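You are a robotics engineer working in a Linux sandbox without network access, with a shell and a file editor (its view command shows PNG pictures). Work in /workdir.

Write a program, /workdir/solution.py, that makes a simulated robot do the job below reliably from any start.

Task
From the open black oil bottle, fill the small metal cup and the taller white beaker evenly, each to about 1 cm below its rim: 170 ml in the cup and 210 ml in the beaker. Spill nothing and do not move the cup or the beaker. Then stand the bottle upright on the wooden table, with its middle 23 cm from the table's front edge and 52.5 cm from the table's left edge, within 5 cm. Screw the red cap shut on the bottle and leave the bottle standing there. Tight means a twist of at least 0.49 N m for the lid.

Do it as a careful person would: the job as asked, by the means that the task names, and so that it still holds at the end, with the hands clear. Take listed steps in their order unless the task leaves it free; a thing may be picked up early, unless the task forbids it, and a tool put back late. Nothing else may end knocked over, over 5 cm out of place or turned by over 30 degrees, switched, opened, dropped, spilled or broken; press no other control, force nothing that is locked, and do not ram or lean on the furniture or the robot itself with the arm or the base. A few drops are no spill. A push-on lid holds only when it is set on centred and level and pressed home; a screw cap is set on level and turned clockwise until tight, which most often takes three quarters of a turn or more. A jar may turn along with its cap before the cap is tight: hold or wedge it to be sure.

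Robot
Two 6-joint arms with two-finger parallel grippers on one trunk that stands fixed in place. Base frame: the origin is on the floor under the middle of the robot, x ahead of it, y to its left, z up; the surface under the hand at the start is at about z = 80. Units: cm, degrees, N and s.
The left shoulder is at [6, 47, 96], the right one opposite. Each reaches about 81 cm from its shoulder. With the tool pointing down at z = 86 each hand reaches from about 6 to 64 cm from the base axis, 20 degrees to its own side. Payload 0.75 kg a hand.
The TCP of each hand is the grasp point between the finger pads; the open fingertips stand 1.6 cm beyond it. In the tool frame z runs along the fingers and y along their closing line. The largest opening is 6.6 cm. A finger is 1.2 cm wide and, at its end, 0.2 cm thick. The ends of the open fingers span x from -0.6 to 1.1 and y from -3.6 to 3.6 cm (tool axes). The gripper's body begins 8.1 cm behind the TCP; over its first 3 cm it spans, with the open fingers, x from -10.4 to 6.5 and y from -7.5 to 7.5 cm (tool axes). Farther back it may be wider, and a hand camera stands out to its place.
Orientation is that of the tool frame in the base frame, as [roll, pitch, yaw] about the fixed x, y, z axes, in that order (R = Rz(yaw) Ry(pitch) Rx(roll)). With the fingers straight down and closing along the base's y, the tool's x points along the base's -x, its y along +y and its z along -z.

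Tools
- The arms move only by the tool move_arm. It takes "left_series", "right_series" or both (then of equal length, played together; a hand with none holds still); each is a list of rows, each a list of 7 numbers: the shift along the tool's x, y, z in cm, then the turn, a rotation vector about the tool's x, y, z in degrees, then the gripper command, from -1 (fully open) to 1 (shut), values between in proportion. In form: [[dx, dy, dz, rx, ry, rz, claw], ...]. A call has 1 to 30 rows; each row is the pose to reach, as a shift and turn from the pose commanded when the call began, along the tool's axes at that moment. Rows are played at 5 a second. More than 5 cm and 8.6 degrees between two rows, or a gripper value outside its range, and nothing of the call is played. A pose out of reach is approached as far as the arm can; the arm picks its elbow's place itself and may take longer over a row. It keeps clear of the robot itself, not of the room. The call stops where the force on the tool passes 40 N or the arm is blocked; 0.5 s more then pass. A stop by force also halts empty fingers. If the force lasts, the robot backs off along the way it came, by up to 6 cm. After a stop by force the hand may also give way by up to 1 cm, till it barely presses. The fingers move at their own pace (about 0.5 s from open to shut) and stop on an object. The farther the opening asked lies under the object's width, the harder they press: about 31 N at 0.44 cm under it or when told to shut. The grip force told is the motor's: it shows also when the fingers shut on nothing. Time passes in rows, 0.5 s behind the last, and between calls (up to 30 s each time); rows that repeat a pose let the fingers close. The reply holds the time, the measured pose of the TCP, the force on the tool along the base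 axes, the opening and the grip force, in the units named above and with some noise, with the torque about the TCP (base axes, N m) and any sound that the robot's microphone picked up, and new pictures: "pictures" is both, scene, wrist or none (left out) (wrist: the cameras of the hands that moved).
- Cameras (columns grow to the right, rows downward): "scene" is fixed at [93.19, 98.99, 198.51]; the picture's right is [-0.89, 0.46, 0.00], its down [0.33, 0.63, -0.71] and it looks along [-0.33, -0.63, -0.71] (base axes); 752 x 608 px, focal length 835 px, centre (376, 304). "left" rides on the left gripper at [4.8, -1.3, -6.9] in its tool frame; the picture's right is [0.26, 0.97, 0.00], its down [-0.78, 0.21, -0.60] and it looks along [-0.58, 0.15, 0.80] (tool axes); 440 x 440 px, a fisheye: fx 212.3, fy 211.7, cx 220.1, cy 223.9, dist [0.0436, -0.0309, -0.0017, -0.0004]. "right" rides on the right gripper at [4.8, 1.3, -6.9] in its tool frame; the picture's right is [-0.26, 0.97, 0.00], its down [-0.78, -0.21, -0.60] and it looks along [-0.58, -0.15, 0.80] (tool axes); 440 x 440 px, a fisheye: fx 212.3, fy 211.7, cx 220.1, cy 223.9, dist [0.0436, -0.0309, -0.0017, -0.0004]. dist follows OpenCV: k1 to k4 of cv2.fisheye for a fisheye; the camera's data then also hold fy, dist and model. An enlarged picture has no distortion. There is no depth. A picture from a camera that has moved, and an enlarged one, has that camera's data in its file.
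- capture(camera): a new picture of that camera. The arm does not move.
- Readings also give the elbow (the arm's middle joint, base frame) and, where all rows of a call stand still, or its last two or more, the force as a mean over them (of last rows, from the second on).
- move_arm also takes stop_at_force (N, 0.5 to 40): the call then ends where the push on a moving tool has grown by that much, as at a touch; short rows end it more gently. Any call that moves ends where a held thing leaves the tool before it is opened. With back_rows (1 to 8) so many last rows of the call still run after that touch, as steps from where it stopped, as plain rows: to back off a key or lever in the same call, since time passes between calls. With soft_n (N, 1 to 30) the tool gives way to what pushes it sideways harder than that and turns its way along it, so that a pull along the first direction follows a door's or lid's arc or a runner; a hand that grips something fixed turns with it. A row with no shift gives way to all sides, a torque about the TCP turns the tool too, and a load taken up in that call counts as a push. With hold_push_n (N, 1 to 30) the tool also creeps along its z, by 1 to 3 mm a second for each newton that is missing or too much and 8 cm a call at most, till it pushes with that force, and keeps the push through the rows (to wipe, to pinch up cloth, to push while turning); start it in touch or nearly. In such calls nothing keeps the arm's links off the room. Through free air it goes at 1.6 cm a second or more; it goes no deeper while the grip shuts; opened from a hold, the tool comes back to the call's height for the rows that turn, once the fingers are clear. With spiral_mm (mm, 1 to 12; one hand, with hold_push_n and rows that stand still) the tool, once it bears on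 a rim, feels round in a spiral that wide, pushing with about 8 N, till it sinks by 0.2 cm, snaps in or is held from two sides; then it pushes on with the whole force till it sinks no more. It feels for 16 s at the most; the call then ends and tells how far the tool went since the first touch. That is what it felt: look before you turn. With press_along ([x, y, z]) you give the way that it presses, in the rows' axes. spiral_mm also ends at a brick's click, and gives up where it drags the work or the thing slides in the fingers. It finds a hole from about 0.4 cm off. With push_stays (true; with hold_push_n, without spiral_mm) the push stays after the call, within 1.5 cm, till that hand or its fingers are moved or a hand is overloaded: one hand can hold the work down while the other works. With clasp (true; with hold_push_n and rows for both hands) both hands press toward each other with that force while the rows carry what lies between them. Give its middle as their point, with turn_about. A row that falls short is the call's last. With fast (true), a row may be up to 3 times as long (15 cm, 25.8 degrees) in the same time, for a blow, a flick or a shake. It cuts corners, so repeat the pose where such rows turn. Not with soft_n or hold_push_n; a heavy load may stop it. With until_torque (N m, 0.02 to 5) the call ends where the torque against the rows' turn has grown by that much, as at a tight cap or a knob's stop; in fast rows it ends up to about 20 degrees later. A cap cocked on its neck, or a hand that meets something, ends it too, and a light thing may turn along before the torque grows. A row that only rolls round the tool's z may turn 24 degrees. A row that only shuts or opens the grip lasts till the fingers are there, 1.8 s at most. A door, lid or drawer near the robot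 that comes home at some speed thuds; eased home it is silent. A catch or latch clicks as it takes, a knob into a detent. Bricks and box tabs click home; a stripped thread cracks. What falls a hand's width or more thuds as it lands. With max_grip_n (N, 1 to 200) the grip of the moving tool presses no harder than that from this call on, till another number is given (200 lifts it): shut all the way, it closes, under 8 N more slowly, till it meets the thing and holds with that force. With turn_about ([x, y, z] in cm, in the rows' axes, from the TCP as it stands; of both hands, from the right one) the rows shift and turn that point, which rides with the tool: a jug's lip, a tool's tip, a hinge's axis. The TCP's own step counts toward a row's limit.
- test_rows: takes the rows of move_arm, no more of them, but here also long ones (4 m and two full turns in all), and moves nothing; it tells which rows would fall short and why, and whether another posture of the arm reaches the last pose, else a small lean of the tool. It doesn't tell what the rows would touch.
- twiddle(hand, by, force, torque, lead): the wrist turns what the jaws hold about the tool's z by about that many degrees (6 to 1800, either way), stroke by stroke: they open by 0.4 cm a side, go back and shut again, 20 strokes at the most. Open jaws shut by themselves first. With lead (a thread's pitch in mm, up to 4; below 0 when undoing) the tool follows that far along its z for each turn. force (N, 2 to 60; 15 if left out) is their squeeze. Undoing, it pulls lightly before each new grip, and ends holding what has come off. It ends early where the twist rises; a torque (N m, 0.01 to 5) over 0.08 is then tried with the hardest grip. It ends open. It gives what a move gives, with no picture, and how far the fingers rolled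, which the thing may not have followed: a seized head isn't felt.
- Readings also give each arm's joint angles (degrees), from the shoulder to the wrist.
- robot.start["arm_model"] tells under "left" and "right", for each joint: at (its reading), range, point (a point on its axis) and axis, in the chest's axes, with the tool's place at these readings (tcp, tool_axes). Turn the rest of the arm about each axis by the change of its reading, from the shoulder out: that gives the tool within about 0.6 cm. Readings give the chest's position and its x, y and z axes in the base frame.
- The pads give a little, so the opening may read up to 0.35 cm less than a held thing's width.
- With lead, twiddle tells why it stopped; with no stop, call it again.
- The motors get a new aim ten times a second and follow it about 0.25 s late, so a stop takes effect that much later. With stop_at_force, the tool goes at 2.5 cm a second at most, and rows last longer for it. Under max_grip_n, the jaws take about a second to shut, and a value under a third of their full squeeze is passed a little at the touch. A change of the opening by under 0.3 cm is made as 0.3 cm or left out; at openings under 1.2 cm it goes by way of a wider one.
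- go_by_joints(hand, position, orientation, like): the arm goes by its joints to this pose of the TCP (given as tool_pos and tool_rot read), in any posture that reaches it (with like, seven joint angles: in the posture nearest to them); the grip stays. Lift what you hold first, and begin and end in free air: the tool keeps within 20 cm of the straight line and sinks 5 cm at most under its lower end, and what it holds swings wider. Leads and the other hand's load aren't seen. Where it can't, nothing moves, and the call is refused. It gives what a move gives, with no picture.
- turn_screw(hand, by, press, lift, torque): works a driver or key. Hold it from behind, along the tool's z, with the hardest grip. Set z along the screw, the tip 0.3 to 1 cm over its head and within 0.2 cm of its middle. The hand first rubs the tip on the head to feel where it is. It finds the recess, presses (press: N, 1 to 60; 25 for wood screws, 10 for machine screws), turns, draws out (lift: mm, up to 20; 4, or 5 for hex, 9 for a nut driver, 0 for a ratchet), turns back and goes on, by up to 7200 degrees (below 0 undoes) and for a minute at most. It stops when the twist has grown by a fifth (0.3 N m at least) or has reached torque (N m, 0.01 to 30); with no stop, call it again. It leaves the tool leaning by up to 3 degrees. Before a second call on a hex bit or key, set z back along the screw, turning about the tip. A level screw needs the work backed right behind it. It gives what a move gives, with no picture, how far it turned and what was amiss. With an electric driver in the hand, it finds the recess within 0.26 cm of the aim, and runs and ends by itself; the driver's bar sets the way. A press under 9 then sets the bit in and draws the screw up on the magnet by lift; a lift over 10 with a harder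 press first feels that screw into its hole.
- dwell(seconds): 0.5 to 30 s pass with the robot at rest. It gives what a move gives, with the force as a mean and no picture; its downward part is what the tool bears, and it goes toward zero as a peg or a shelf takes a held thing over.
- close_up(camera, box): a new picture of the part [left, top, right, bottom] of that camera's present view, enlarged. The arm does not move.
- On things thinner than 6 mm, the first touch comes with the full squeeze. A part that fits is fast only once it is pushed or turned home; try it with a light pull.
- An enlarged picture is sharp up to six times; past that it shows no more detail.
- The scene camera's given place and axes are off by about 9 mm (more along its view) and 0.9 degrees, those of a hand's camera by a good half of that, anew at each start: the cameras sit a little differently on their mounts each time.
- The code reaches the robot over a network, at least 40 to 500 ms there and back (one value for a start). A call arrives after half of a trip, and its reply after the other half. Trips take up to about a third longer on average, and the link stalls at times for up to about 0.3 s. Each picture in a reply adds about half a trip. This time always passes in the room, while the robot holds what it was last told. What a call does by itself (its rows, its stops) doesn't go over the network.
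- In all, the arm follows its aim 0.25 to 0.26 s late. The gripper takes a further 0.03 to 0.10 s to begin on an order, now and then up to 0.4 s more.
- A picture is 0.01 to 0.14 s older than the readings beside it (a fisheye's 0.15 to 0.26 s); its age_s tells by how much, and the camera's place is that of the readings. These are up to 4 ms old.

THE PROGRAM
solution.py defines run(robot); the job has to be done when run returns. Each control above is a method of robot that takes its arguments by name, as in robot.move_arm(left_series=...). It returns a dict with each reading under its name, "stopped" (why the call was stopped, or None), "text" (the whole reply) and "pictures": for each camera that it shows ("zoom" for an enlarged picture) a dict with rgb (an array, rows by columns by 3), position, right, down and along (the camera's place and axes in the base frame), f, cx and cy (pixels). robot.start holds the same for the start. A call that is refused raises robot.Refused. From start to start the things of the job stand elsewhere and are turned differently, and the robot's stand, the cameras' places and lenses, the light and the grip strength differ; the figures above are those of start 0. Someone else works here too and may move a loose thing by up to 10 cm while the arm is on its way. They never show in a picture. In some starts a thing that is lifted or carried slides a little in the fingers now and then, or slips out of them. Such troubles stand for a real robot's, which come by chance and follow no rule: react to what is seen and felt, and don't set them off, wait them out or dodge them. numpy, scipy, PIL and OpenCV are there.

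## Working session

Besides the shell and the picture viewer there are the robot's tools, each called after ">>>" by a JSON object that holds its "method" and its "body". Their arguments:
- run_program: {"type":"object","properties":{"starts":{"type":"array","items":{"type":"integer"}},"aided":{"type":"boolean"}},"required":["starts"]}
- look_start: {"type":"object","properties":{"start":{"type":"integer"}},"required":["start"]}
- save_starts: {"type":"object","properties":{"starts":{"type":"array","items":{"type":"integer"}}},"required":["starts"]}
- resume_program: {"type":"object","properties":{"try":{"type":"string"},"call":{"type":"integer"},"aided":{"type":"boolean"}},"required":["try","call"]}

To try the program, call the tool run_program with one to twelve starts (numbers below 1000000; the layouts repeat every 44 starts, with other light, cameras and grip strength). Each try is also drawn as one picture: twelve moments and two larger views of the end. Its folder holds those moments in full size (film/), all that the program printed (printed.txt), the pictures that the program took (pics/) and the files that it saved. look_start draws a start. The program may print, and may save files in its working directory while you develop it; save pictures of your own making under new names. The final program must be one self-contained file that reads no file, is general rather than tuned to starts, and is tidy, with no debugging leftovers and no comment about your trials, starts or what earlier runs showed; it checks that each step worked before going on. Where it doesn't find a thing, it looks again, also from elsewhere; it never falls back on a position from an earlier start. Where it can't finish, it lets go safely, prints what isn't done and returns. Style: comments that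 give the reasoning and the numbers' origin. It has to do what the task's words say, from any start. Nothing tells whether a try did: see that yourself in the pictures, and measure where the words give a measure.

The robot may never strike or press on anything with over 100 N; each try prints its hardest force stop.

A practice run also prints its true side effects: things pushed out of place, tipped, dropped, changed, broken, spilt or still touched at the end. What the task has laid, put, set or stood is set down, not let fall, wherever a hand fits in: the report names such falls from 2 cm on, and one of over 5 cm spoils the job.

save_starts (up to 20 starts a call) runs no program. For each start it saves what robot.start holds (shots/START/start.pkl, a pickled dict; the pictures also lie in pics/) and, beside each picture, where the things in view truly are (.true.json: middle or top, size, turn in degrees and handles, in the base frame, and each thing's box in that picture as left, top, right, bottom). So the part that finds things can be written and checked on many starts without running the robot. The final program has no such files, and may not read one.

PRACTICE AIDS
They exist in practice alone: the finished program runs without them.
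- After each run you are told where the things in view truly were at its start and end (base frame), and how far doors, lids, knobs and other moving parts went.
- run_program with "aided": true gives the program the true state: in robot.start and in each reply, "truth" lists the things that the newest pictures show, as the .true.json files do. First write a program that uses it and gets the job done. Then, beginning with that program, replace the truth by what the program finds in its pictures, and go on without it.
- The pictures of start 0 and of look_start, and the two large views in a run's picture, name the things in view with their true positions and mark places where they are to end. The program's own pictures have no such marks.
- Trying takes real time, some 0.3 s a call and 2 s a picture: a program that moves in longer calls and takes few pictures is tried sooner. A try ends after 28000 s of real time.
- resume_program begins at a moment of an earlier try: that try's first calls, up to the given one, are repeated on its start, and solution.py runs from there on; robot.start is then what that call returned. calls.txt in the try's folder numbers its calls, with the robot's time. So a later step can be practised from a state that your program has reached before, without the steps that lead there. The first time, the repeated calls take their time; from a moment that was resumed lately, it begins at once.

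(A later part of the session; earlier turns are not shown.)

```bash
cd /workdir && cat src/k_choose.py
```

```text
# ---------------------------------------------------------------------------------------------
# Choosing grasps and postures. The right arm pours and holds the bottle, since the cup and the
# beaker stand on its side; the left one brings the cap.
# ---------------------------------------------------------------------------------------------

PADS = np.array([0.3, 0.0, 1.0])    # where the fingers bear on a thing, in the tool's frame
BODY_WIDTH, NECK_WIDTH, CAP_WIDTH = 5.75, 3.3, 3.85     # as the opening reads on them
# Holds across the bottle's flat sides, as (pitch, height): over its middle, so that its weight
# doesn't twist it in the fingers, and high enough for the hand to clear the table while pouring.
BODY_HOLDS = [(10.0, 11.0), (0.0, 12.5), (20.0, 12.5)]
# Leaning, the hand reaches farther than straight down; under 38 degrees its camera meets the table.
CAP_PITCHES = (55.0, 45.0, 65.0, 38.0)
CAP_HOLD = 1.3      # the pads' height on the cap, which leaves the fingertips 0.5 cm over the table
NOBODY = np.zeros((0, 4))


class Grasp:
    """A way to take a thing: tool is the hand's pose in the thing's frame, and the hand comes in
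    along the thing-frame vector entry."""

    def __init__(self, az, pitch, roll, height, width, entry=None):
        R = tool_axes(az, pitch, roll)
        self.hold, self.width = (pitch, height), width
        self.tool = pose(R, height * UP - R @ PADS)
        self.entry = 7.0 * R[:, 2] - UP if entry is None else entry

    def poses(self, T, lift=4.0):
        """From the lifted pose down to the grasp and out again."""
        at = T @ self.tool
        return [shifted(at, lift * UP), at] + line(at, shifted(at, -T[:3, :3] @ self.entry), 4.0)

    def clears(self, thing):
        balls = placed(self.tool, GRIPPER_BALLS)
        return (thing.distance(balls[:, :3], np.eye(4)) - balls[:, 3]).min() > 0.0


def body_grasps(holds):
    return [Grasp(az, pitch, 0.0, height, BODY_WIDTH, 10.5 * heading(az) - UP)
            for pitch, height in holds for az in (0.0, 180.0)]


def neck_grasps():
    return [Grasp(az, pitch, 0.0, 20.7, NECK_WIDTH) for pitch in (50.0, 30.0) for az in range(0, 360, 20)]


def cap_grasps(pitch):
    return [Grasp(az, pitch, 0.0, CAP_HOLD, CAP_WIDTH) for az in range(0, 360, 15)]


def reachable(scene, hand, thing, T, grasps, need=1.2, **changes):
    """(grade, grasp, postures along its poses) for the grasps that fit a thing at T, best first."""
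    space = Space(scene, hand, places={**changes.pop("places", {}), thing: None}, **changes)
    found = []
    for grasp in grasps:
        poses = grasp.poses(T)
        if thing is scene.cap:      # the fingertips and the camera must come close to the table
            space.floor = TABLE_Z - 3.0
        if grasp.clears(thing):
            found += [(grade - effort(hand.joints, path[-1]) / 1000, grasp, path)
                      for path, grade in space.paths(poses, need)]
    return sorted(found, key=lambda f: -f[0])


class Pour:
    """The bottle tilted over a flat side, its lip above a vessel and its stream toward azimuth way.
    side says which flat side goes down."""

    TILTS = np.arange(0.0, 116.0, 5.0)
    SHORT = 0.7     # the stream lands 0.3 to 1.3 cm ahead of the lip at the flow used here

    def __init__(self, vessel, way, side):
        self.vessel, self.way, self.side = vessel, way, side
        self.heights = self.path = None

    def bottle(self, tilt, height):
        R = rot_z(self.way) @ rot_y(tilt) @ rot_z(-90.0 * self.side)
        lip = self.vessel.top + height * UP - self.SHORT * heading(self.way)
        return pose(R, lip - R @ [0.0, 1.55 * self.side, NECK_TOP])

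    def poses(self, space):
        """The hand's poses at TILTS, with the lip as low as leaves room around hand and bottle."""
        thing, grasp = space.load
        balls = np.concatenate([placed(inverse(grasp), hand_balls(BODY_WIDTH)), thing.balls])
        height, heights = 2.5, []
        for tilt in self.TILTS[::-1]:
            need = np.interp(tilt, [45.0, 80.0], [4.0, 1.7])    # more while the move is fast
            for _ in range(25):
                lack = need - space.gaps(placed(self.bottle(tilt, height), balls)).min()
                if lack < 0.05:
                    break
                height += max(lack, 0.2)
            heights.append(height)
        # Upward steps are spread over the tilts before them, which keeps the path smooth.
        heights = np.array(heights[::-1])
        self.heights = np.maximum(heights, ndimage.uniform_filter1d(heights, 3, mode="nearest"))
        return [self.bottle(t, h) @ inverse(grasp) for t, h in zip(self.TILTS, self.heights)]

    def posture(self, tilt):
        return np.array([np.interp(tilt, self.TILTS, column) for column in np.array(self.path).T])

    def seen_from(self, eye, space, others):
        """How much shows of the far wall where the level will stand, and of the bottle's shoulders."""
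        top = self.vessel.top
        if eye[2] - top[2] < 0.55 * np.linalg.norm((eye - top)[:2]):     # too flat to look in
            return 0.0
        far = azimuth(top - eye)
        wall = np.array([top + 3.0 * heading(far + a) - UP for a in range(-70, 71, 10)])
        shares = []
        for tilt in (85.0, 100.0):
            q = self.posture(tilt)
            arm = np.concatenate([body_balls(space.kin, q, BODY_WIDTH), others])
            B = space.kin.chain(q)[2] @ space.load[1]
            neck = apply(B, [[x, 0.0, z] for x, z in ((-5, 15), (-3, 18), (0, 19), (0, 21), (3, 18), (5, 15))])
            shares += [in_sight(eye, wall, np.concatenate([arm, placed(B, BOTTLE_BALLS)]) + [0, 0, 0, 0.4]),
                       in_sight(eye, neck, arm)]
        return min(shares)


def pours(scene, vessel, grasp, other=None):
    """(grade, pour, share the scene camera sees) for the ways to pour into a vessel, best first."""
    hand, found = scene.rig.right, []
    space = Space(scene, hand, BODY_WIDTH, (scene.bottle, grasp), {scene.bottle: None}, other)
    for way in range(0, 360, 15):
        for side in (1, -1):
            trial = Pour(vessel, way, side)
            if not hand.kin.solve(trial.bottle(90.0, 3.0) @ inverse(grasp)):
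                continue
            poses = trial.poses(space)
            drop = np.interp(85.0, Pour.TILTS, trial.heights)
            for path, grade in space.paths(poses, 1.2) if drop < 6.0 else []:
                pour = copy.copy(trial)
                pour.path = path
                seen = pour.seen_from(scene.camera[:3, 3], space, space.other)
                spare = min(map(hand.kin.margin, path))
                grade = min(1.0, spare / 15.0) + min(seen, 0.7) - 0.15 * drop
                found.append((grade - effort(hand.joints, path[0]) / 1000, pour, seen))
    return sorted(found, key=lambda f: -f[0])


SEATED = 20.75      # height of the cap's lower edge on the bottle, before it is turned


def cap_hold(place, az, pitch):
    """The hand's pose with the pads on a cap that sits on the bottle standing at place."""
    return shifted(Grasp(az, pitch, 0.0, SEATED + CAP_HOLD, CAP_WIDTH).tool, place)


def best_stroke(scene, place, pitch, holder):
    """The widest clockwise stroke of the left hand round a bottle standing at place, as its
    postures 7.5 degrees apart; holder is the right arm's balls."""
    hand = scene.rig.left
    space = Space(scene, hand, FULL_OPENING, places={scene.bottle: None, scene.cap: None}, other=holder)
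    middle, best = azimuth(place - hand.kin.shoulder), []
    for branch in (0, 1):
        run = []
        for az in middle + np.arange(75.0, -76.0, -7.5):
            T = cap_hold(place, az, pitch)
            # It must also reach 4 cm higher, where it comes from and goes to.
            q, above = hand.kin.solve(T), hand.kin.solve(shifted(T, 4.0 * UP))
            if q and above and hand.kin.margin(q[branch]) > 4.0 and space.room(q[branch]) > 1.0:
                joined = run and np.abs(q[branch] - run[-1]).max() < 25.0
                run = (run if joined else []) + [q[branch]]
            else:
                run = []
            best = max(best, run, key=len)
    spare = max(0, len(best) - 12) // 2     # 90 degrees are enough; keep the middle
    return best[spare:spare + 13]


class Stand:
    """A way to stand the bottle: its pose, the right arm's postures down to it, and the pitch with
    which the left hand then brings the cap. It keeps one pitch from the table to the neck, so
    that the cap arrives level."""

    def __init__(self, T, path, pitch):
        self.T, self.path, self.pitch = T, path, pitch


def set_downs(scene, grasp, place):
    """(grade, the bottle's pose, postures down to it) for standing the held bottle at a place."""
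    hand, found = scene.rig.right, []
    space = Space(scene, hand, places={scene.bottle: None, scene.cap: None}, other=NOBODY)
    back = unit(inverse(grasp)[:3, 2] * [1, 1, 0])
    for yaw in range(0, 360, 15):
        B = pose(rot_z(yaw), place)
        at, balls = B @ inverse(grasp), placed(B, BOTTLE_BALLS)
        if all((t.distance(balls[:, :3], T) - balls[:, 3]).min() > 1.5 for t, T in space.places.items()):
            out = shifted(at, UP - 9.0 * B[:3, :3] @ back)
            poses = [shifted(at, 11.0 * UP), shifted(at, 4.0 * UP), at, blend(at, out, 0.5), out]
            found += [(grade - effort(hand.joints, path[0]) / 1000, B, path[:3])
                      for path, grade in space.paths(poses, 1.2)]
    return sorted(found, key=lambda f: -f[0])


def stands(scene, grasp, pitches):
    """(grade up to 1, stand) for standing the bottle so that the right hand can keep hold while the
    left screws the cap on; best first. The places lie within 3.6 cm of the goal, of the 5 allowed,
    and the nearest good one ends the search."""
    found = []
    for off in (0.0, 1.2, 2.4, 3.6):
        for place in [scene.goal + off * heading(a) for a in range(0, 360, 45 if off else 360)]:
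            for grade, B, path in set_downs(scene, grasp, place)[:3]:
                holder = body_balls(scene.rig.right.kin, path[-1], BODY_WIDTH)
                for pitch in pitches:
                    span = 7.5 * (len(best_stroke(scene, place, pitch, holder)) - 1)
                    if span >= 30.0:
                        ease = min(grade + 0.5, span / 60.0, 1.0) - 0.05 * off
                        found.append((ease, Stand(B, path, pitch)))
                        if ease > 0.95 - 0.05 * off:
                            return sorted(found, key=lambda f: -f[0])
        if found and max(f[0] for f in found) > 0.85 - 0.05 * off:
            break
    return sorted(found, key=lambda f: -f[0])


def hold_grade(scene, hold, vessels):
    """How well the right hand can pour into the vessels and stand the bottle with this hold."""
    grasp = inverse(body_grasps([hold])[0].tool)
    plans = [pours(scene, vessel, grasp, NOBODY) for vessel in vessels] + [stands(scene, grasp, CAP_PITCHES)]
    return min(min(options[0][0], 1.0) if options else -9.0 for options in plans)


def handovers(scene, holds):
    """(grade, hand, grasp, postures, new pose) for setting the bottle where the right hand can take
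    it by the body; best first. It is carried just above the table, so the way must be free."""
    rig, bottle = scene.rig, scene.bottle
    grasps = [(hand, *way) for hand in rig.hands for way in
              reachable(scene, hand, bottle, bottle.T, body_grasps(BODY_HOLDS[:1]) + neck_grasps(),
                        other=NOBODY)]
    others, targets = [t for t in scene.standing() if t is not bottle], []
    yaw = azimuth(bottle.T[:3, 0])
    for place in bottle.place + grid(np.arange(-25.0, 26.0, 5.0), np.arange(-20.0, 21.0, 5.0), 0.0).reshape(-1, 3):
        if (np.abs(place - scene.table[:3, 3])[:2] < [TABLE_DEPTH / 2 - 9, TABLE_WIDTH / 2 - 9]).all():
            for skew in (-60, -30, 0, 30, 60):
                turn = wrap(azimuth(place - rig.right.kin.shoulder) + skew - yaw, 180.0)
                cost = np.linalg.norm(place - bottle.place) / 40 + abs(turn) / 200
                targets.append((cost, pose(rot_z(yaw + turn), place)))
    found = []
    for cost, B in sorted(targets, key=lambda t: t[0]):
        if found and 2.0 - cost < found[0][0]:
            break
        way = [bottle.T] + line(bottle.T, B, 3.0, 10.0)
        rooms = [min([9.0] + [(t.distance(apply(T, BOTTLE_BALLS[:, :3]), t.T) - BOTTLE_BALLS[:, 3]).min()
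                              for t in others]) for T in way]
        if rooms[-1] < 2.5 or min(rooms) < min(2.0, rooms[0] - 0.3):
            continue
        takes = reachable(scene, rig.right, bottle, B, body_grasps(holds), other=NOBODY)
        for hand, grade, grasp, path in grasps if takes else []:
            poses = [shifted(T, 1.5 * UP) @ grasp.tool for T in way] + grasp.poses(B)[1:]
            carry = hand.kin.follow(path[1], poses)
            if carry is None or (spare := min(map(hand.kin.margin, carry))) < 3.0:
                continue
            # A bottle that slides a little is still held by its body, but not by its neck.
            grade = min(grade + 0.3, spare / 12.0, 0.8) + 0.2 * (grasp.width == BODY_WIDTH)
            grade += min(takes[0][0] + 0.2, 1.0) - cost
            space = Space(scene, hand, places={bottle: None}, other=NOBODY)
            if (not found or grade > found[0][0] - 0.1) and min(map(space.room, carry)) > 1.5:
                found = sorted(found + [(grade, hand, grasp, path, B)], key=lambda f: -f[0])
    return found
```

```bash
cd /workdir && cat src/l_work.py src/m_pour.py
```

```text
# ---------------------------------------------------------------------------------------------
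# Going, looking, taking and setting down
# ---------------------------------------------------------------------------------------------

def attempt(step, *arguments, tries=6):
    """Does a step, anew after each setback. A step plans from whatever state it finds."""
    for _ in range(tries):
        try:
            return step(*arguments)
        except Setback as setback:
            why = setback
            log('SETBACK', step.__name__, why)  #DBG
    raise Unfinished(str(why))


def watch(scene, view=None):
    if moved := scene.update(view):
        raise Setback(f"the {moved[0].name} is not where it was")


def go_along(hand, path, **options):
    if stopped := hand.drive(path, **options):
        raise Setback(f"the {hand.side} arm stopped: {stopped}")


def travel(scene, hand, postures):
    """Goes to the first of the postures to which there is a way, and returns its number. Things
    may be moved meanwhile, so it looks after each leg, and legs are short near the things."""
    space = Space(scene, hand, hand.opening, hand.held and (hand.held, hand.grasp))
    for number, goal in enumerate(postures):
        if way := space.route(hand.joints, goal):
            break
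    else:
        raise Setback(f"the {hand.side} arm finds no way")
    log('travel', hand.side, number, len(way), goal.round())  #DBG
    hand.touching = False
    while way:
        tools = np.array([hand.kin.chain(q)[2][:3, 3] for q in [hand.joints] + way])
        length = np.cumsum(np.linalg.norm(np.diff(tools, axis=0), axis=1))
        near = np.array([space.nearest_thing(q) for q in way]) < 10.0
        n = max(1, int(np.argmax(np.append((length > 14.0) & near, True))))
        go_along(hand, way[:n])
        way = way[n:]
        watch(scene)
    return number


def park(scene, hand):
    """Takes a hand, with what it holds, to its own side, where it hides least from the scene camera."""
    rig, options = scene.rig, []
    space = Space(scene, hand, hand.opening, hand.held and (hand.held, hand.grasp))
    sights = np.array([apply(t.T, t.shape.middle) for t in scene.standing()] + [scene.goal + 20.0 * UP]
                      + list(apply(scene.table, grid([-22, 0, 20], [-35, -20, -5, 10], 3.0)).reshape(-1, 3)))
    for outward in (-20.0, 5.0, 30.0):
        az = outward * np.sign(hand.kin.shoulder[1])
        R = tool_axes(az, 70.0)
        if hand.held:
            R = rot_z(az - azimuth(hand.pose[:3, 2])) @ hand.pose[:3, :3]
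        T = pose(R, hand.kin.shoulder + 27.0 * heading(az) + 40.0 * UP + hand.kin.hand * R[:, 2] * [1, 1, 1])
        for (q,), _ in space.paths([T], 2.0):
            seen = in_sight(scene.camera[:3, 3], sights, space.balls(q))
            options.append((seen - abs(outward - 5.0) / 500 - effort(hand.joints, q) / 5000, q))
    postures = [q for _, q in sorted(options, key=lambda o: -o[0])]
    if not postures or effort(hand.joints, postures[0]) > 10.0:
        travel(scene, hand, postures)


def lookouts(scene, hand, target, other=None):
    """(grade, posture) from which a hand's camera has a point in view beyond the fingers."""
    space, found = Space(scene, hand, other=other), []
    for pitch, distance in ((75, 30), (60, 22), (60, 34), (45, 28), (45, 42)):
        for skew in (0, -35, 35, -70, 70):
            R = tool_axes(azimuth(target - hand.kin.shoulder) + skew, pitch)
            found += [(grade - effort(hand.joints, q) / 500, q)
                      for (q,), grade in space.paths([pose(R, target - distance * R[:, 2])], 4.0)]
    return sorted(found, key=lambda f: -f[0])


def look_at(scene, hand, target):
    """Takes a hand to where it sees a point, and calibrates it there. Returns whether it could."""
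    postures = [q for _, q in lookouts(scene, hand, target)[:4]]
    if postures:
        travel(scene, hand, postures)
    return bool(postures) and scene.fix(hand)


def locate(scene, needed):
    """Sees to it that the places of the needed things are known: by the scene camera, then with
    the arms out of its way, then by the hands' cameras from several sides."""
    def lost():
        return [t for t in needed if t.T is None]

    scene.update()
    hands = [h for h in scene.rig.hands[::-1] if not h.touching]
    for hand in hands:
        if lost():
            park(scene, hand)
    spots = apply(scene.table, [[-18, 5, 0], [-15, -25, 0], [10, -20, 0], [8, 8, 0]])
    for hand in hands:
        if lost() and not hand.held:
            for spot in spots:
                if lost() and look_at(scene, hand, spot):
                    scene.update(scene.view(hand))
            park(scene, hand)
    if lost():
        raise Unfinished(f"the {lost()[0].name} is not to be seen standing on the table")


def survey(scene):
    """Finds the table and the things, and calibrates the arms."""
    rig = scene.rig
    for hand in rig.hands:
        hand.synchronise()
        any(scene.fit_mount(hand) for _ in range(3))
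    if not scene.find_table():      # the arms may hide it: draw them up and back
        for hand in rig.hands:
            hand.jump(np.array([0.0, -35.0, 100.0, 0.0, 90.0, 0.0]))
        if not scene.find_table():
            raise Unfinished("the table is not to be seen")
    scene.update()
    for hand in rig.hands:
        spots = (scene.goal + [0, y, 0] for y in (0.0, -15.0, 15.0))
        if not scene.fix(hand) and not any(attempt(look_at, scene, hand, spot) for spot in spots):
            raise Unfinished(f"the {hand.side} hand's camera doesn't make out the table")


def sight(scene, hand, thing):
    """Where a standing thing is by the hand's own camera, which is what counts for that hand."""
    scene.fix(hand)
    view = scene.view(hand)
    if thing.round:
        view = scene.close_view(view, thing, thing.T, 0.6)
    else:
        scene.hide_things(view, thing, thing.T)
    T, seen = scene.fit(view, thing, thing.T, 0.5, 2.5)
    log('sight', thing.name, round(seen.match, 2), round(seen.shown, 2), (T - thing.T)[:2, 3].round(2), round(gap(T, thing.T)[1], 1))  #DBG
    if seen.match < 0.5 or seen.shown < 0.25 or gap(T, thing.T)[0] > 1.5:
        thing.T = None
        raise Setback(f"the {hand.side} hand doesn't see the {thing.name} where it was")
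    return T


def take(scene, hand, thing, ways):
    """Takes a standing thing by the first of the ways (grade, grasp, postures) that can be reached,
    and lifts it 2 cm. Returns the grasp."""
    if hand.claw != OPEN:
        hand.grip(OPEN, 2)
    grasp = ways[travel(scene, hand, [path[-1] for _, _, path in ways])][1]
    T = sight(scene, hand, thing)
    at, entry = T @ grasp.tool, T[:3, :3] @ grasp.entry
    hand.settle(shifted(at, -0.8 * entry))
    watch(scene)
    stopped = hand.move(at, speed=5.0) or hand.settle(at, 0.25)
    st(hand, 'at', thing)  #DBG
    if not stopped:
        hand.grip(SHUT, 4)
    st(hand, 'shut', thing)  #DBG
    if stopped or abs(hand.opening - grasp.width) > 0.45:
        release(hand, entry)
        thing.T = None
        raise Setback(f"the fingers did not close well on the {thing.name}")
    # Closing centres the thing between the pads and squares it to them; the rest stays as it was.
    off = inverse(hand.pose) @ at
    hand.hold(thing, pose(rot_y(vec_of(off[:3, :3])[1]), off[:3, 3] * [1, 0, 1]) @ inverse(grasp.tool))
    for _ in range(3):
        if hand.pose[2, 3] < at[2, 3] + 1.5:
            hand.move(shifted(at, 2.0 * UP), speed=3.0)
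    st(hand, 'lifted', thing)  #DBG
    check_hold(hand)
    return grasp


def check_hold(hand):
    if hand.held and hand.opening < hand.width - 0.6:
        thing = hand.let_go()
        thing.T = None
        raise Setback(f"the {thing.name} slipped out of the fingers")


def release(hand, entry):
    """Opens the hand and draws it back the way it came in."""
    hand.touching = True
    here = hand.pose
    hand.let_go()
    hand.move(shifted(here, -entry), speed=5.0)
    hand.touching = False


def set_down(scene, hand, T):
    """Stands the held thing at T, from a little above it, and opens the hand."""
    thing, above = hand.held, shifted(T @ inverse(hand.grasp), 1.2 * UP)
    hand.move(above, speed=5.0)
    hand.settle(above, 0.3)
    check_hold(hand)
    sunk = hand.lower(above, 4.0, 0.9)
    st(hand, f'down {sunk:.2f}', thing)  #DBG
    if sunk > 3.8:
        raise Setback(f"the {thing.name} doesn't meet the table")
    hand.let_go()
    thing.T = T


def shift_bottle(scene, holds):
    """Sets the bottle where the right hand can take it by one of the holds."""
    bottle = scene.bottle
    options = handovers(scene, holds)
    if not options:
        raise Unfinished("no hand finds a way to take the bottle")
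    grade, hand, grasp, path, B = options[0]
    log('handover', round(grade, 2), hand.side, grasp.hold, B[:2, 3], azimuth(B[:3, 0]))  #DBG
    park(scene, scene.rig.other(hand))
    take(scene, hand, bottle, [(grade, grasp, path)])
    here = hand.pose @ hand.grasp
    tools = [T @ inverse(hand.grasp) for T in line(here, shifted(B, 2.0 * UP), 1.0, 2.0)]
    if carry := hand.kin.follow(hand.joints, tools):
        hand.drive(carry, speed=6.0, spin=20.0)
    check_hold(hand)
    here = hand.pose @ hand.grasp
    B = pose(rot_z(azimuth(here[:3, 0])), [*here[:2, 3], TABLE_Z])
    set_down(scene, hand, B)
    release(hand, B[:3, :3] @ grasp.entry)
    if hand is scene.rig.left:
        park(scene, hand)
    bottle.T = None


def hold_bottle(scene, vessels):
    """Gets the bottle into the right hand, by a hold that serves for these vessels and for standing it."""
    hand, bottle = scene.rig.right, scene.bottle
    check_hold(hand)
    for shifts in range(4):
        if hand.held:
            return
        locate(scene, [bottle, scene.cup, scene.beaker])
        grades = {hold: hold_grade(scene, hold, vessels) for hold in BODY_HOLDS}
        holds = [hold for hold in BODY_HOLDS if grades[hold] > max(-2.0, max(grades.values()) - 0.2)]
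        if not holds:
            raise Unfinished("the right arm can't reach to pour or to stand the bottle")
        ways = reachable(scene, hand, bottle, bottle.T, body_grasps(holds), other=NOBODY)
        ways = sorted((way for way in ways if way[0] > (-1.0 if shifts > 1 else 0.2)),
                      key=lambda way: -grades[way[1].hold] - 0.5 * way[0])
        log('holds', grades, [(round(w[0], 2), w[1].hold) for w in ways])  #DBG
        if ways:
            park(scene, scene.rig.left)
            take(scene, hand, bottle, ways[:4])
        else:
            locate(scene, scene.things)
            shift_bottle(scene, holds)
    if not hand.held:
        raise Unfinished("the right hand finds no way to take the bottle")
# ---------------------------------------------------------------------------------------------
# Pouring
# ---------------------------------------------------------------------------------------------

# The inside of each vessel: height of its floor, and radius at the floor and at the rim.
INSIDES = {"cup": (0.15, 2.67, 3.15), "beaker": (0.3, 2.85, 3.19)}
OIL_DENSITY = 0.00087   # kg per ml


def inner_radius(vessel, z):
    floor, low, high = INSIDES[vessel.name]
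    return low + (high - low) * (z - floor) / (vessel.shape.height - floor)


def volume_at(vessel, z):
    floor, low, _ = INSIDES[vessel.name]
    r = inner_radius(vessel, z)
    return math.pi * (z - floor) * (low * low + low * r + r * r) / 3


def far_wall(view, vessel):
    """The inner wall that faces the camera, unrolled: the rows' heights from the rim down, the
    colours, and which of them are in view."""
    eye, height = view.T[:3, 3] - vessel.place, vessel.shape.height
    z = np.arange(height - 0.2, 0.6, -0.03)
    around = np.array([heading(azimuth(-eye) + a) for a in range(-72, 73, 3)])
    points = inner_radius(vessel, z)[:, None, None] * around + z[:, None, None] * UP
    at_rim = points + (eye - points) * ((height - z) / (eye[2] - z))[:, None, None]
    uv = view.project(points + vessel.place)
    seen = view.usable(uv) & (np.linalg.norm(at_rim[..., :2], axis=2) < inner_radius(vessel, height) - 0.15)
    return z, sample(cv2.GaussianBlur(view.pixels, (0, 0), 0.8), uv), seen


def oil_level(view, vessel):
    """The height of the oil, 0 while none shows, or None if too little of the wall is in view.
    Oil takes out the blue: it leaves under half the share of it that the dry wall has."""
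    z, colours, seen = far_wall(view, vessel)
    dump('wall', vessel.name, view.camera, z, colours, seen)  #DBG
    if seen[(z > z[0] - 2.0) & (z < z[0] - 0.5)].sum(1).min() < 7:
        return None
    blue = (colours[..., 2] + 2) / (colours[..., :2].mean(2) + 2)
    dry = vessel.dry.setdefault(view.camera, np.median(blue[:20][seen[:20]]))
    wet = (2 * ramp(blue / dry, 0.78, 0.52) - 1) * seen
    # The level parts the wall best into dry above and wet below; the stream wets only a strip.
    below = np.cumsum(wet.sum(1)[::-1])[::-1]
    return z[below.argmax()] + 0.015 if below.max() > 40 else 0.0


class Gauge:
    """Watches a pour through the scene camera or the left hand's: the vessel, the bottle above
    it and the level, all in one enlarged picture."""

    def __init__(self, scene, vessel, hand):
        self.scene, self.vessel = scene, vessel
        self.whole = scene.view(hand)
        self.turn = 1.0 if hand else 0.15   # how far the camera may point otherwise than thought

    def read(self):
        """Returns the volume in the vessel (0 while none shows), and corrects the hand's grasp."""
        scene, vessel, hand = self.scene, self.vessel, self.scene.rig.right
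        check_hold(hand)
        bottle = hand.pose @ hand.grasp
        shoulder = apply(bottle, box_ring(14.0, 5.8, 2.75, 1.9, 2))
        view = scene.rig.zoom(self.whole, np.concatenate([vessel.corners(), shoulder]), 0.05)
        scene.hide_arms(view, vessel.top, loads=False)
        bare = view.copy()
        scene.hide_things(view, vessel, vessel.T)
        hide_shape(view, BOTTLE, bottle, 5)
        # The camera is turned to fit the vessel, so that bottle and vessel are right to each other.
        camera = Node(view.T, (0, 0, 0) + (self.turn,) * 3)
        sight = Sight(view, camera, vessel.shape, Node(vessel.T), 0.03)
        search([sight], [camera], 2, (9, 5, 5, 3, 3, 2), 300)
        refine([sight], [camera])
        if sight.match < 0.45 or sight.shown < 0.25:
            vessel.T = None
            raise Setback(f"the {vessel.name} is not to be seen under the bottle")
        bare.T = view.T
        slid = scene.track(hand, bare)
        hide_shape(view, BOTTLE, hand.pose @ hand.grasp, 4)
        level = oil_level(view, vessel)
        log(f'  gauge v {sight.match:.2f} {sight.shown:.2f} cam {(camera.x * camera.spread)[3:].round(2)} b {slid} level {level}')  #DBG
        if level is None:
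            raise Setback(f"the inside of the {vessel.name} is hidden")
        return volume_at(vessel, level) if level else 0.0


def tilt_to(hand, pour, start, end, spin):
    """Turns the bottle about its lip from one tilt to another."""
    tilts = np.linspace(start, end, 2 + int(abs(end - start) / 2.5))[1:]
    bottles = [pour.bottle(t, np.interp(t, Pour.TILTS, pour.heights)) for t in tilts]
    path = hand.kin.follow(hand.joints, [B @ inverse(hand.grasp) for B in bottles])
    return hand.drive(path or [pour.posture(t) for t in tilts], spin=spin)


def approach(scene, vessel):
    """Brings the upright bottle over a vessel. Returns the pour and the gauge that watches it."""
    rig = scene.rig
    options = pours(scene, vessel, rig.right.grasp, NOBODY)
    plain = [pour for _, pour, seen in options if seen >= 0.45][:8]
    log('pours', vessel.name, [(round(g, 2), p.way, p.side, round(s, 2), round(p.heights[17], 1)) for g, p, s in options[:6]])  #DBG
    if plain:
        park(scene, rig.left)
        pour = plain[travel(scene, rig.right, [pour.path[0] for pour in plain])]
        return pour, Gauge(scene, vessel, None)
    # The arm or the bottle would hide the level from the scene camera: the left hand looks on.
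    space = Space(scene, rig.right, BODY_WIDTH, (scene.bottle, rig.right.grasp))
    for _, pour, _ in options[:8]:
        swept = np.concatenate([space.balls(q) for q in pour.path[::3]])
        posts = [(grade + 2.0 * seen, q) for grade, q in lookouts(scene, rig.left, vessel.top, swept)
                 if (seen := pour.seen_from((rig.left.kin.chain(q)[2] @ rig.left.mount)[:3, 3], space, NOBODY)) >= 0.45]
        if posts:
            travel(scene, rig.right, [pour.path[0]])
            travel(scene, rig.left, [q for _, q in sorted(posts, key=lambda p: -p[0])[:4]])
            scene.fix(rig.left)
            return pour, Gauge(scene, vessel, rig.left)
    raise Unfinished(f"there is no way to pour into the {vessel.name} and see its level")


# Measured by pouring with a steady tilt: each degree brings some 38 ml more above the lip, and
# E ml above the lip run out at E * E / 770 ml/s.
ML_PER_DEGREE, OUTFLOW = 38.0, 770.0


def run_in(scene, pour, gauge, tilt, volume):
    """Tilts on from a tilt at which nothing flows, until the vessel is about to hold volume.
    Yields each tilt before going there."""
    hand, history = scene.rig.right, []
    while tilt < Pour.TILTS[-1]:
        now = gauge.read()
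        history.append((scene.rig.last["time"], now))
        shown = [h for h in history[-3:] if h[1] > 0]
        cycle = history[-1][0] - history[-2][0] if len(history) > 1 else 2.5
        flow = max(0.0, np.polyfit(*zip(*shown), 1)[0]) if len(shown) > 1 else 0.0
        log(f'  t {history[-1][0]:.1f} tilt {tilt:.2f} read {angle_between((hand.pose @ hand.grasp)[:3, 2], UP):.2f} V {now:.1f} Q {flow:.1f}', lip_error(scene, pour))  #DBG
        # What is on its way, and what runs until the bottle is back, makes some 1.5 s of flow.
        if now + flow * (1.5 + 0.5 * cycle) >= volume - 1.0:
            return
        step = 0.2 * cycle      # while nothing shows: the flow then never passes 8 ml/s
        if len(shown) > 1:
            wanted = np.clip((volume - now) / (4.0 + 2.0 * cycle), 1.5, 6.0)
            more = math.sqrt(wanted * OUTFLOW) - math.sqrt(flow * OUTFLOW)
            step = np.clip((0.5 * more + flow * cycle) / ML_PER_DEGREE, -0.5, step)
        yield tilt + step
        tilt += step
    raise Unfinished("the bottle is empty")


def fill(scene, vessel, volume, later):
    """Fills a vessel to within 6 ml of a volume; later are the vessels still to come."""
    hand = scene.rig.right
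    hold_bottle(scene, [vessel] + later)
    locate(scene, [scene.cup, scene.beaker])
    pour, gauge = approach(scene, vessel)
    tilt = 0.0

    def turn(to, spin):
        nonlocal tilt
        stopped = tilt_to(hand, pour, tilt, to, spin)
        tilt = to
        if stopped:
            raise Setback(f"the right arm stopped: {stopped}")

    try:
        # The grasp is checked twice while it is still safe to do so.
        for safe in (scene.dry_tilt - 25.0, scene.dry_tilt - 4.0):
            turn(safe, 18.0)
            gauge.read()
        for _ in range(4):
            turn(scene.dry_tilt, 8.0)
            for to in run_in(scene, pour, gauge, tilt, volume):
                turn(to, 8.0)
            scene.dry_tilt = tilt - 3.0
            turn(tilt - 7.0, 25.0)
            scene.rig.call("dwell", seconds=2.5)    # the stream ends, the last drops fall
            now = gauge.read()
            log('settled', vessel.name, round(now, 1))  #DBG
            if now > volume - 6.0:
                break
        hand.load -= OIL_DENSITY * now
    finally:
        if hand.held:
            tilt_to(hand, pour, tilt, 0.0, 20.0)
    if abs(now - volume) > 15.0:
        print(f"The {vessel.name} holds about {now:.0f} ml instead of {volume:.0f}.")
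```

```bash
cd /workdir && cat src/n_cap.py src/z_run.py exp/common.py dev/walls.py dev/prof.py
```

```text
# ---------------------------------------------------------------------------------------------
# Standing the bottle and screwing the cap on
# ---------------------------------------------------------------------------------------------

def fetch_cap(scene):
    """Gets the cap into the left hand, at a pitch with which it can then be screwed on."""
    rig, cap = scene.rig, scene.cap
    check_hold(rig.left)
    if rig.left.held:
        return
    locate(scene, [cap])
    ways = {pitch: reachable(scene, rig.left, cap, cap.T, cap_grasps(pitch), other=NOBODY)
            for pitch in CAP_PITCHES}
    pitches = sorted((p for p in CAP_PITCHES if ways[p]), key=lambda p: ways[p][0][0] < 0.3)
    if rig.right.touching:      # the bottle stands already
        pitches = [p for p in pitches if len(best_stroke(scene, scene.neck, p, rig.right.balls())) > 4]
    else:
        pitches = [stand.pitch for _, stand in stands(scene, rig.right.grasp, pitches)]
    if not pitches:
        raise Unfinished("the left hand can't both take the cap and screw it on")
    ways = reachable(scene, rig.left, cap, cap.T, cap_grasps(pitches[0]))
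    if not ways or ways[0][0] < 0.3 and not rig.right.touching:
        park(scene, rig.right)
        ways = reachable(scene, rig.left, cap, cap.T, cap_grasps(pitches[0]))
    log('cap', pitches[0], [round(w[0], 2) for w in ways[:4]])  #DBG
    take(scene, rig.left, cap, ways[:6])


def cap_pitch(hand):
    return angle_between(inverse(hand.grasp)[:3, 2], UP) - 90.0


def stand_bottle(scene):
    """Stands the bottle at its goal, with the right hand keeping hold of it. The cap is picked up
    before, while nothing stands in the left hand's way."""
    rig, hand, bottle = scene.rig, scene.rig.right, scene.bottle
    hold_bottle(scene, [])
    fetch_cap(scene)
    park(scene, rig.left)
    options = [stand for _, stand in stands(scene, hand.grasp, [cap_pitch(rig.left)])[:6]]
    if not options:
        raise Unfinished("there is no way to stand the bottle and reach its neck")
    stand = options[travel(scene, hand, [stand.path[0] for stand in options])]
    log('stand', (stand.T[:3, 3] - scene.goal).round(1), azimuth(stand.T[:3, 0]))  #DBG
    go_along(hand, between(hand.joints, stand.path[1]), speed=8.0)
    watch(scene)
    view = scene.rig.zoom(scene.view(), bottle.corners(hand.pose @ hand.grasp), 0.1)
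    scene.hide_arms(view, stand.T[:3, 3], loads=False)
    log('track', scene.track(hand, view))  #DBG
    set_down(scene, hand, stand.T)
    # Let go, it stands flat on its bottom; taken again, it stays so.
    hand.grip(SHUT, 4)
    st(hand, 'regrip', bottle)  #DBG
    if abs(hand.opening - BODY_WIDTH) > 0.45:
        release(hand, stand.T[:3, :3] @ inverse(hand.grasp)[:3, 2] * [9, 9, 0])
        bottle.T = None
        raise Setback("the bottle is not between the fingers")
    hand.held, hand.grasp = bottle, inverse(hand.pose) @ stand.T


def sight_mouth(scene):
    """The middle of the bottle's mouth by the left hand's camera, which in the same picture also
    corrects how the cap lies in the fingers."""
    rig, hand = scene.rig, scene.rig.left
    mouth = pose(None, scene.neck + BOTTLE.height * UP)
    whole = scene.view(hand)
    points = np.concatenate([scene.cap.corners(hand.pose @ hand.grasp), apply(mouth, circle(0.0, 2.6, 8))])
    view = rig.zoom(whole, points, 0.1)
    hide_fingers(view, hand.pose, hand.opening)
    slid = scene.track(hand, view)
    hide_shape(view, CAP, hand.pose @ hand.grasp, 4)
    node = Node(mouth, (0.6, 0.6, 0.4, 0.5, 0.5, 0))
    seen = Sight(view, Node(view.T), MOUTH, node, 0.01)
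    search([seen], [node], 3, (9, 9, 5, 5, 3, 3, 2, 2), 800)
    refine([seen], [node])
    log('mouth', round(seen.match, 2), round(seen.shown, 2), (node.T - mouth)[:3, 3].round(2), 'cap', slid)  #DBG
    if seen.match < 0.5 or seen.shown < 0.5:
        raise Setback("the left hand doesn't see the bottle's mouth")
    return node.T[:3, 3]


def seat_cap(scene, stroke):
    """Sets the cap level on the neck, at the start of the stroke."""
    hand = scene.rig.left
    start = hand.kin.chain(stroke[0])[2]

    def level_cap(point):
        """The hand's pose with the cap level and the middle of its lower edge at a point."""
        tool = inverse(hand.grasp)
        return pose(rot_z(azimuth(start[:3, 2]) - azimuth(tool[:3, 2])), point) @ tool

    above = hand.kin.follow(stroke[0], line(start, level_cap(scene.neck + (NECK_TOP + 2.5) * UP)))
    travel(scene, hand, above[-1:] if above else [])
    scene.fix(hand)
    # The cap drops on from 0.2 cm off at most; where it misses, the places around are tried.
    for miss in [np.zeros(3)] + [0.25 * heading(a) for a in (0, 120, 240, 60, 180, 300)]:
        check_hold(hand)
        for _ in range(3):
            over = level_cap(sight_mouth(scene) + miss + (NECK_TOP - BOTTLE.height + 0.8) * UP)
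            d, a = gap(hand.pose, over)
            hand.settle(over, 0.08, 4)
            if d < 1.0 and a < 3.0:
                break
        st(hand, 'over', scene.cap)  #DBG
        sunk = hand.lower(over, 2.8, 0.6)
        st(hand, f'sunk {sunk:.2f}', scene.cap)  #DBG
        if sunk > 0.8 + 0.65 * (NECK_TOP - SEATED):
            return
        hand.move(over, speed=3.0)
        hand.touching = False
    raise Setback("the cap doesn't go onto the neck")


def screw_cap(scene, stroke):
    """Turns the seated cap clockwise, stroke by stroke, until it is tight."""
    hand, holder = scene.rig.left, scene.rig.right
    span, total, strained = 7.5 * (len(stroke) - 1), 0.0, 0.0
    axis, start = (hand.pose @ hand.grasp)[:3, 3], hand.pose

    def turn(a, b, down, spin):
        angles = np.linspace(a, b, 2 + int(abs(b - a) / 2.5))[1:]
        poses = [shifted(turned(start, -angle * UP, axis), -down * UP) for angle in angles]
        path = hand.kin.follow(hand.joints, poses)
        if path is None:
            raise Setback("the left arm can't follow the cap round")
        go_along(hand, path, spin=spin)

    while total < 900.0:
        free = holder.reading("torque")[2]
        steps = np.linspace(0.0, span, 1 + math.ceil(span / 15.0))
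        for a, b in zip(steps, steps[1:]):
            turn(a, b, 0.7, 20.0)
            total += b - a
            twist = free - holder.reading("torque")[2]
            strained = strained + b - a if twist > 0.35 else 0.0
            st(hand, f'turn {total:.0f} twist {twist:.2f} own {hand.reading("torque")[2]}', scene.cap)  #DBG
            if twist > 0.9 or strained >= 29.0:
                return total
        hand.grip(-0.8, 2)
        turn(span, 0.0, 0.1, 35.0)
        hand.settle(start, 0.15)
        hand.grip(SHUT, 3)
        if abs(hand.opening - CAP_WIDTH) > 0.45:
            raise Setback("the cap is not between the fingers")
        start[2, 3] = min(start[2, 3], max(hand.pose[2, 3], start[2, 3] - 0.1))
    raise Setback("the cap turns without getting tight")


def close_bottle(scene):
    rig = scene.rig
    fetch_cap(scene)
    stroke = best_stroke(scene, scene.neck, cap_pitch(rig.left), body_balls(rig.right.kin, rig.right.joints, BODY_WIDTH))
    log('stroke', len(stroke), cap_pitch(rig.left))  #DBG
    if len(stroke) < 4:
        raise Unfinished("the left hand has no room to turn the cap")
    seat_cap(scene, stroke)
    screw_cap(scene, stroke)
    release(rig.left, 3.0 * rig.left.pose[:3, 2] - 3.0 * UP)
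def run(robot):
    scene = Scene(Rig(robot))
    rig = scene.rig
    dbg_begin(scene)  #DBG
    try:
        survey(scene)
        report(scene)  #DBG
        attempt(fill, scene, scene.cup, 170.0, [scene.beaker])
        save(scene, 'cup')  #DBG
        attempt(fill, scene, scene.beaker, 210.0, [])
        save(scene, 'beaker')  #DBG
        attempt(stand_bottle, scene)
        save(scene, 'stood')  #DBG
        attempt(close_bottle, scene)
        hand = rig.right
        release(hand, 10.0 * unit(hand.pose[:3, 2] * [1, 1, 0]) - UP)
        scene.view()  #DBG
        log('DONE', rig.last['time'])  #DBG
    except Unfinished as why:
        print(f"Not done: {why}.")
        log('UNFINISHED', why)  #DBG
import pickle,time,base64,zlib
LOG=open('log.txt','w')
np.set_printoptions(suppress=True, linewidth=200)
DBG={}
NAMES={'bottle':'bottle','cup':'cup','beaker':'beaker','cap':'lid'}
def log(*a):
    rig=DBG.get('rig')
    print(f"[{CALLS[0]} {rig.last['time'] if rig else 0:.0f}]",*a,file=LOG,flush=True)
def truth(rig, name):
    return rig.__dict__.get('known', {}).get(name)
def tpos(rig, name):
    t = truth(rig, name)
    return None if t is None else np.array(t.get('centre', t.get('top')))
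def frame_off(sc):
    tt=truth(sc.rig,'table')
    return sc.table[:3,3]-tt['top'] if tt and sc.table is not None else np.zeros(3)
def st(h,tag,thing=None):
    rig=h.rig
    b=truth(rig,NAMES[thing.name]) if thing else {}
    log(tag,h.side[0],'tcp',h.pose[:3,3].round(2),'op',h.opening,h.reading('grasp_force'),*[v for k,v in (b or {}).items() if k not in('name','size','box','foot_top_z')], rig.last['stopped'] or '')
def report(sc):
    rig=sc.rig; off=frame_off(sc); log('off',off.round(2),'cam',sc.camera[:3,3].round(),[h.errors.round(1) for h in rig.hands])
    for t in sc.things:
        p=tpos(rig,NAMES[t.name])
        log(t.name,None if t.T is None else t.place[:2].round(2),None if p is None or t.T is None else (t.place-off-p)[:2].round(2), '' if t.round or t.T is None or p is None else round(wrap(azimuth(t.T[:3,0])-truth(rig,'bottle')['yaw'],180),1))
def lip_error(sc,pour):
    h=sc.rig.right; lip=apply(h.pose@h.grasp,[0,1.55*pour.side,NECK_TOP]); b=truth(sc.rig,'bottle')
    return (rot_z(-pour.way)@(lip-pour.vessel.top)).round(2), b and (b['centre'],b.get('tilt'))
WALLS=open('walls.pkl','wb')
def dump(*a):
    pickle.dump((CALLS[0],)+tuple(x.astype(np.float16) if isinstance(x,np.ndarray) and x.dtype==np.float32 else x for x in a),WALLS);WALLS.flush()
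CALLS=[0]
_call=Rig.call
def _counted(self,name,**a):
    r=_call(self,name,**a); CALLS[0]+=1
    known=self.__dict__.setdefault('known',{})
    for t in r.get('truth') or []:
        for n in ('bottle','cup','beaker','lid','wooden table'):
            if n in t['name'] and t['name'].split()[-1]==n.split()[-1]:
                n=n.split()[-1]; old=known.get(n); known[n]=t
                sc=DBG.get('scene'); held=[NAMES[h.held.name] for h in self.hands if h.held]
                if old and 'centre' in t and n not in held and not old.get('held') and np.linalg.norm(np.subtract(t['centre'],old['centre']))>0.6: log('   TRUTH moved',n,old['centre'],t['centre'],t.get('yaw'),t.get('tilt'),[h.pose[:3,3].round() for h in self.hands])
                t['held']=n in held
    extra=[x for x in r['text'].split('\n') if x and not x.startswith(('left_','right_','time','chest','left joints','truth','picture','Picture'))] if name not in('capture','close_up') else []
    if extra or r.get('stopped'): log('   TEXT',name,r.get('stopped'),[e[:200] for e in extra])
    return r
Rig.call=_counted
def dbg_begin(sc):
    DBG['rig']=sc.rig;DBG['scene']=sc
def save(sc,tag,**extra):
    rig=sc.rig; rig.call('dwell',seconds=0.5)
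    light=lambda d:{k:v for k,v in d.items() if k!='pictures'}
    start=light(rig.robot.start); start['pictures']={s:{**rig.robot.start['pictures'][s],'rgb':np.zeros((8,8,3),np.uint8)} for s in('left','right')}
    d=dict(start=start,last=light(rig.last),call=CALLS[0],scene={k:v for k,v in sc.__dict__.items() if not isinstance(v,(Rig,Thing)) and k!='things'},things=[{k:t.__dict__[k] for k in('T','dry','weight')} for t in sc.things],extra=extra,known=rig.__dict__.get('known',{}),
      hands=[{k:(v.name if k=='held' and v else v) for k,v in h.__dict__.items() if k not in('rig','kin','nominal')} for h in rig.hands])
    open(f'ck_{tag}_{CALLS[0]}.txt','w').write("CHECKPOINT="+repr(base64.b64encode(zlib.compress(pickle.dumps(d))))+"\n"); log('saved',tag,CALLS[0])
def restore(robot):
    d=pickle.loads(zlib.decompress(base64.b64decode(CHECKPOINT)))
    class Old: start=d['start']
    rig=Rig(Old); rig.last=d['last']; rig.known=d['known']; CALLS[0]=d['call']
    class Proxy:
        start=d['start']
        def __getattr__(s,n): return getattr(robot,n)
    rig.robot=Proxy(); sc=Scene(rig); sc.__dict__.update(d['scene'])
    for t,T in zip(sc.things,d['things']): t.__dict__.update(T)
    for h,s in zip(rig.hands,d['hands']):
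        h.__dict__.update(s); h.kin=h.nominal.moved(h.errors[:6],h.errors[6:]); h.held=getattr(sc,s['held']) if s['held'] else None
    dbg_begin(sc)
    return sc
import pickle,sys,numpy as np,cv2
from PIL import Image
def walls(d):
    f=open(d+'/walls.pkl','rb');out=[]
    while True:
        try: out.append(pickle.load(f))
        except EOFError: return out
if __name__=='__main__':
    W=[w for w in walls(sys.argv[1]) if w[1]=='wall' and int(sys.argv[2])<=w[0]<=int(sys.argv[3])][::int(sys.argv[4]) if len(sys.argv)>4 else 1]
    ims=[]
    for w in W:
        c=w[5].astype(np.float32);seen=w[6];im=255*(c/255)**0.7*np.where(seen,1,0.35)[...,None]
        b=(c[...,2]+2)/(c[...,:2].mean(2)+2);g=np.repeat((np.clip(b,0,1)*255*seen)[...,None],3,2)
        im=np.concatenate([im,g],0) if False else np.concatenate([im[:200],g[:200]],0)
        im=cv2.resize(im.astype(np.uint8),None,fx=2,fy=1);im=np.ascontiguousarray(np.pad(im,((14,0),(0,2),(0,0))));cv2.putText(im,str(w[0]),(2,11),0,0.4,(255,255,0));ims.append(im)
    n=16
    while len(ims)%n: ims.append(ims[0]*0)
    Image.fromarray(np.concatenate([np.concatenate(ims[i:i+n],1) for i in range(0,len(ims),n)],0)).save('/workdir/m.png')
import sys;sys.path.insert(0,'/workdir/dev')
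from walls import *
W={w[0]:w for w in walls(sys.argv[1]) if w[1]=='wall'}
ims=[]
for k in eval(sys.argv[2]):
    _,_,name,cam,z,c,seen=W[k];c=c.astype(np.float32)
    p=np.array([np.median(c[i][seen[i]],0) if seen[i].sum()>3 else [0,0,0] for i in range(len(z))])
    im=np.full((330,400,3),255,np.uint8)
    for d in np.arange(0,4.1,0.5): cv2.line(im,(int(d*100),0),(int(d*100),330),(220,220,220))
    for ch,col in enumerate([(255,0,0),(0,160,0),(0,0,255)]):
        cv2.polylines(im,[np.int32(np.c_[(z[0]+0.2-z)*100,320-p[:,ch]*1.7])],False,col,1,cv2.LINE_AA)
    cv2.putText(im,f'{k} {name}',(200,14),0,0.5,(0,0,0));ims.append(im)
while len(ims)%4: ims.append(ims[0]*0)
Image.fromarray(np.concatenate([np.concatenate(ims[i:i+4],1) for i in range(0,len(ims),4)],0)).save('/workdir/m.png')
```

```bash
cd /workdir && python3 dev/walls.py runs/021_start0 100 344 3 && grep -c gauge runs/021_start0/log.txt && grep -E "settled|saved" runs/021_start0/log.txt
```

```text
142
[142 170] settled cup 143.5
[157 188] settled cup 145.3
[178 210] settled cup 147.0
[201 234] settled cup 148.8
[204 245] saved cup 204
[274 322] settled beaker 194.0
[293 343] settled beaker 194.9
[316 368] settled beaker 199.5
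[341 395] settled beaker 206.9
[344 406] saved beaker 344
[381 476] saved stood 381
```

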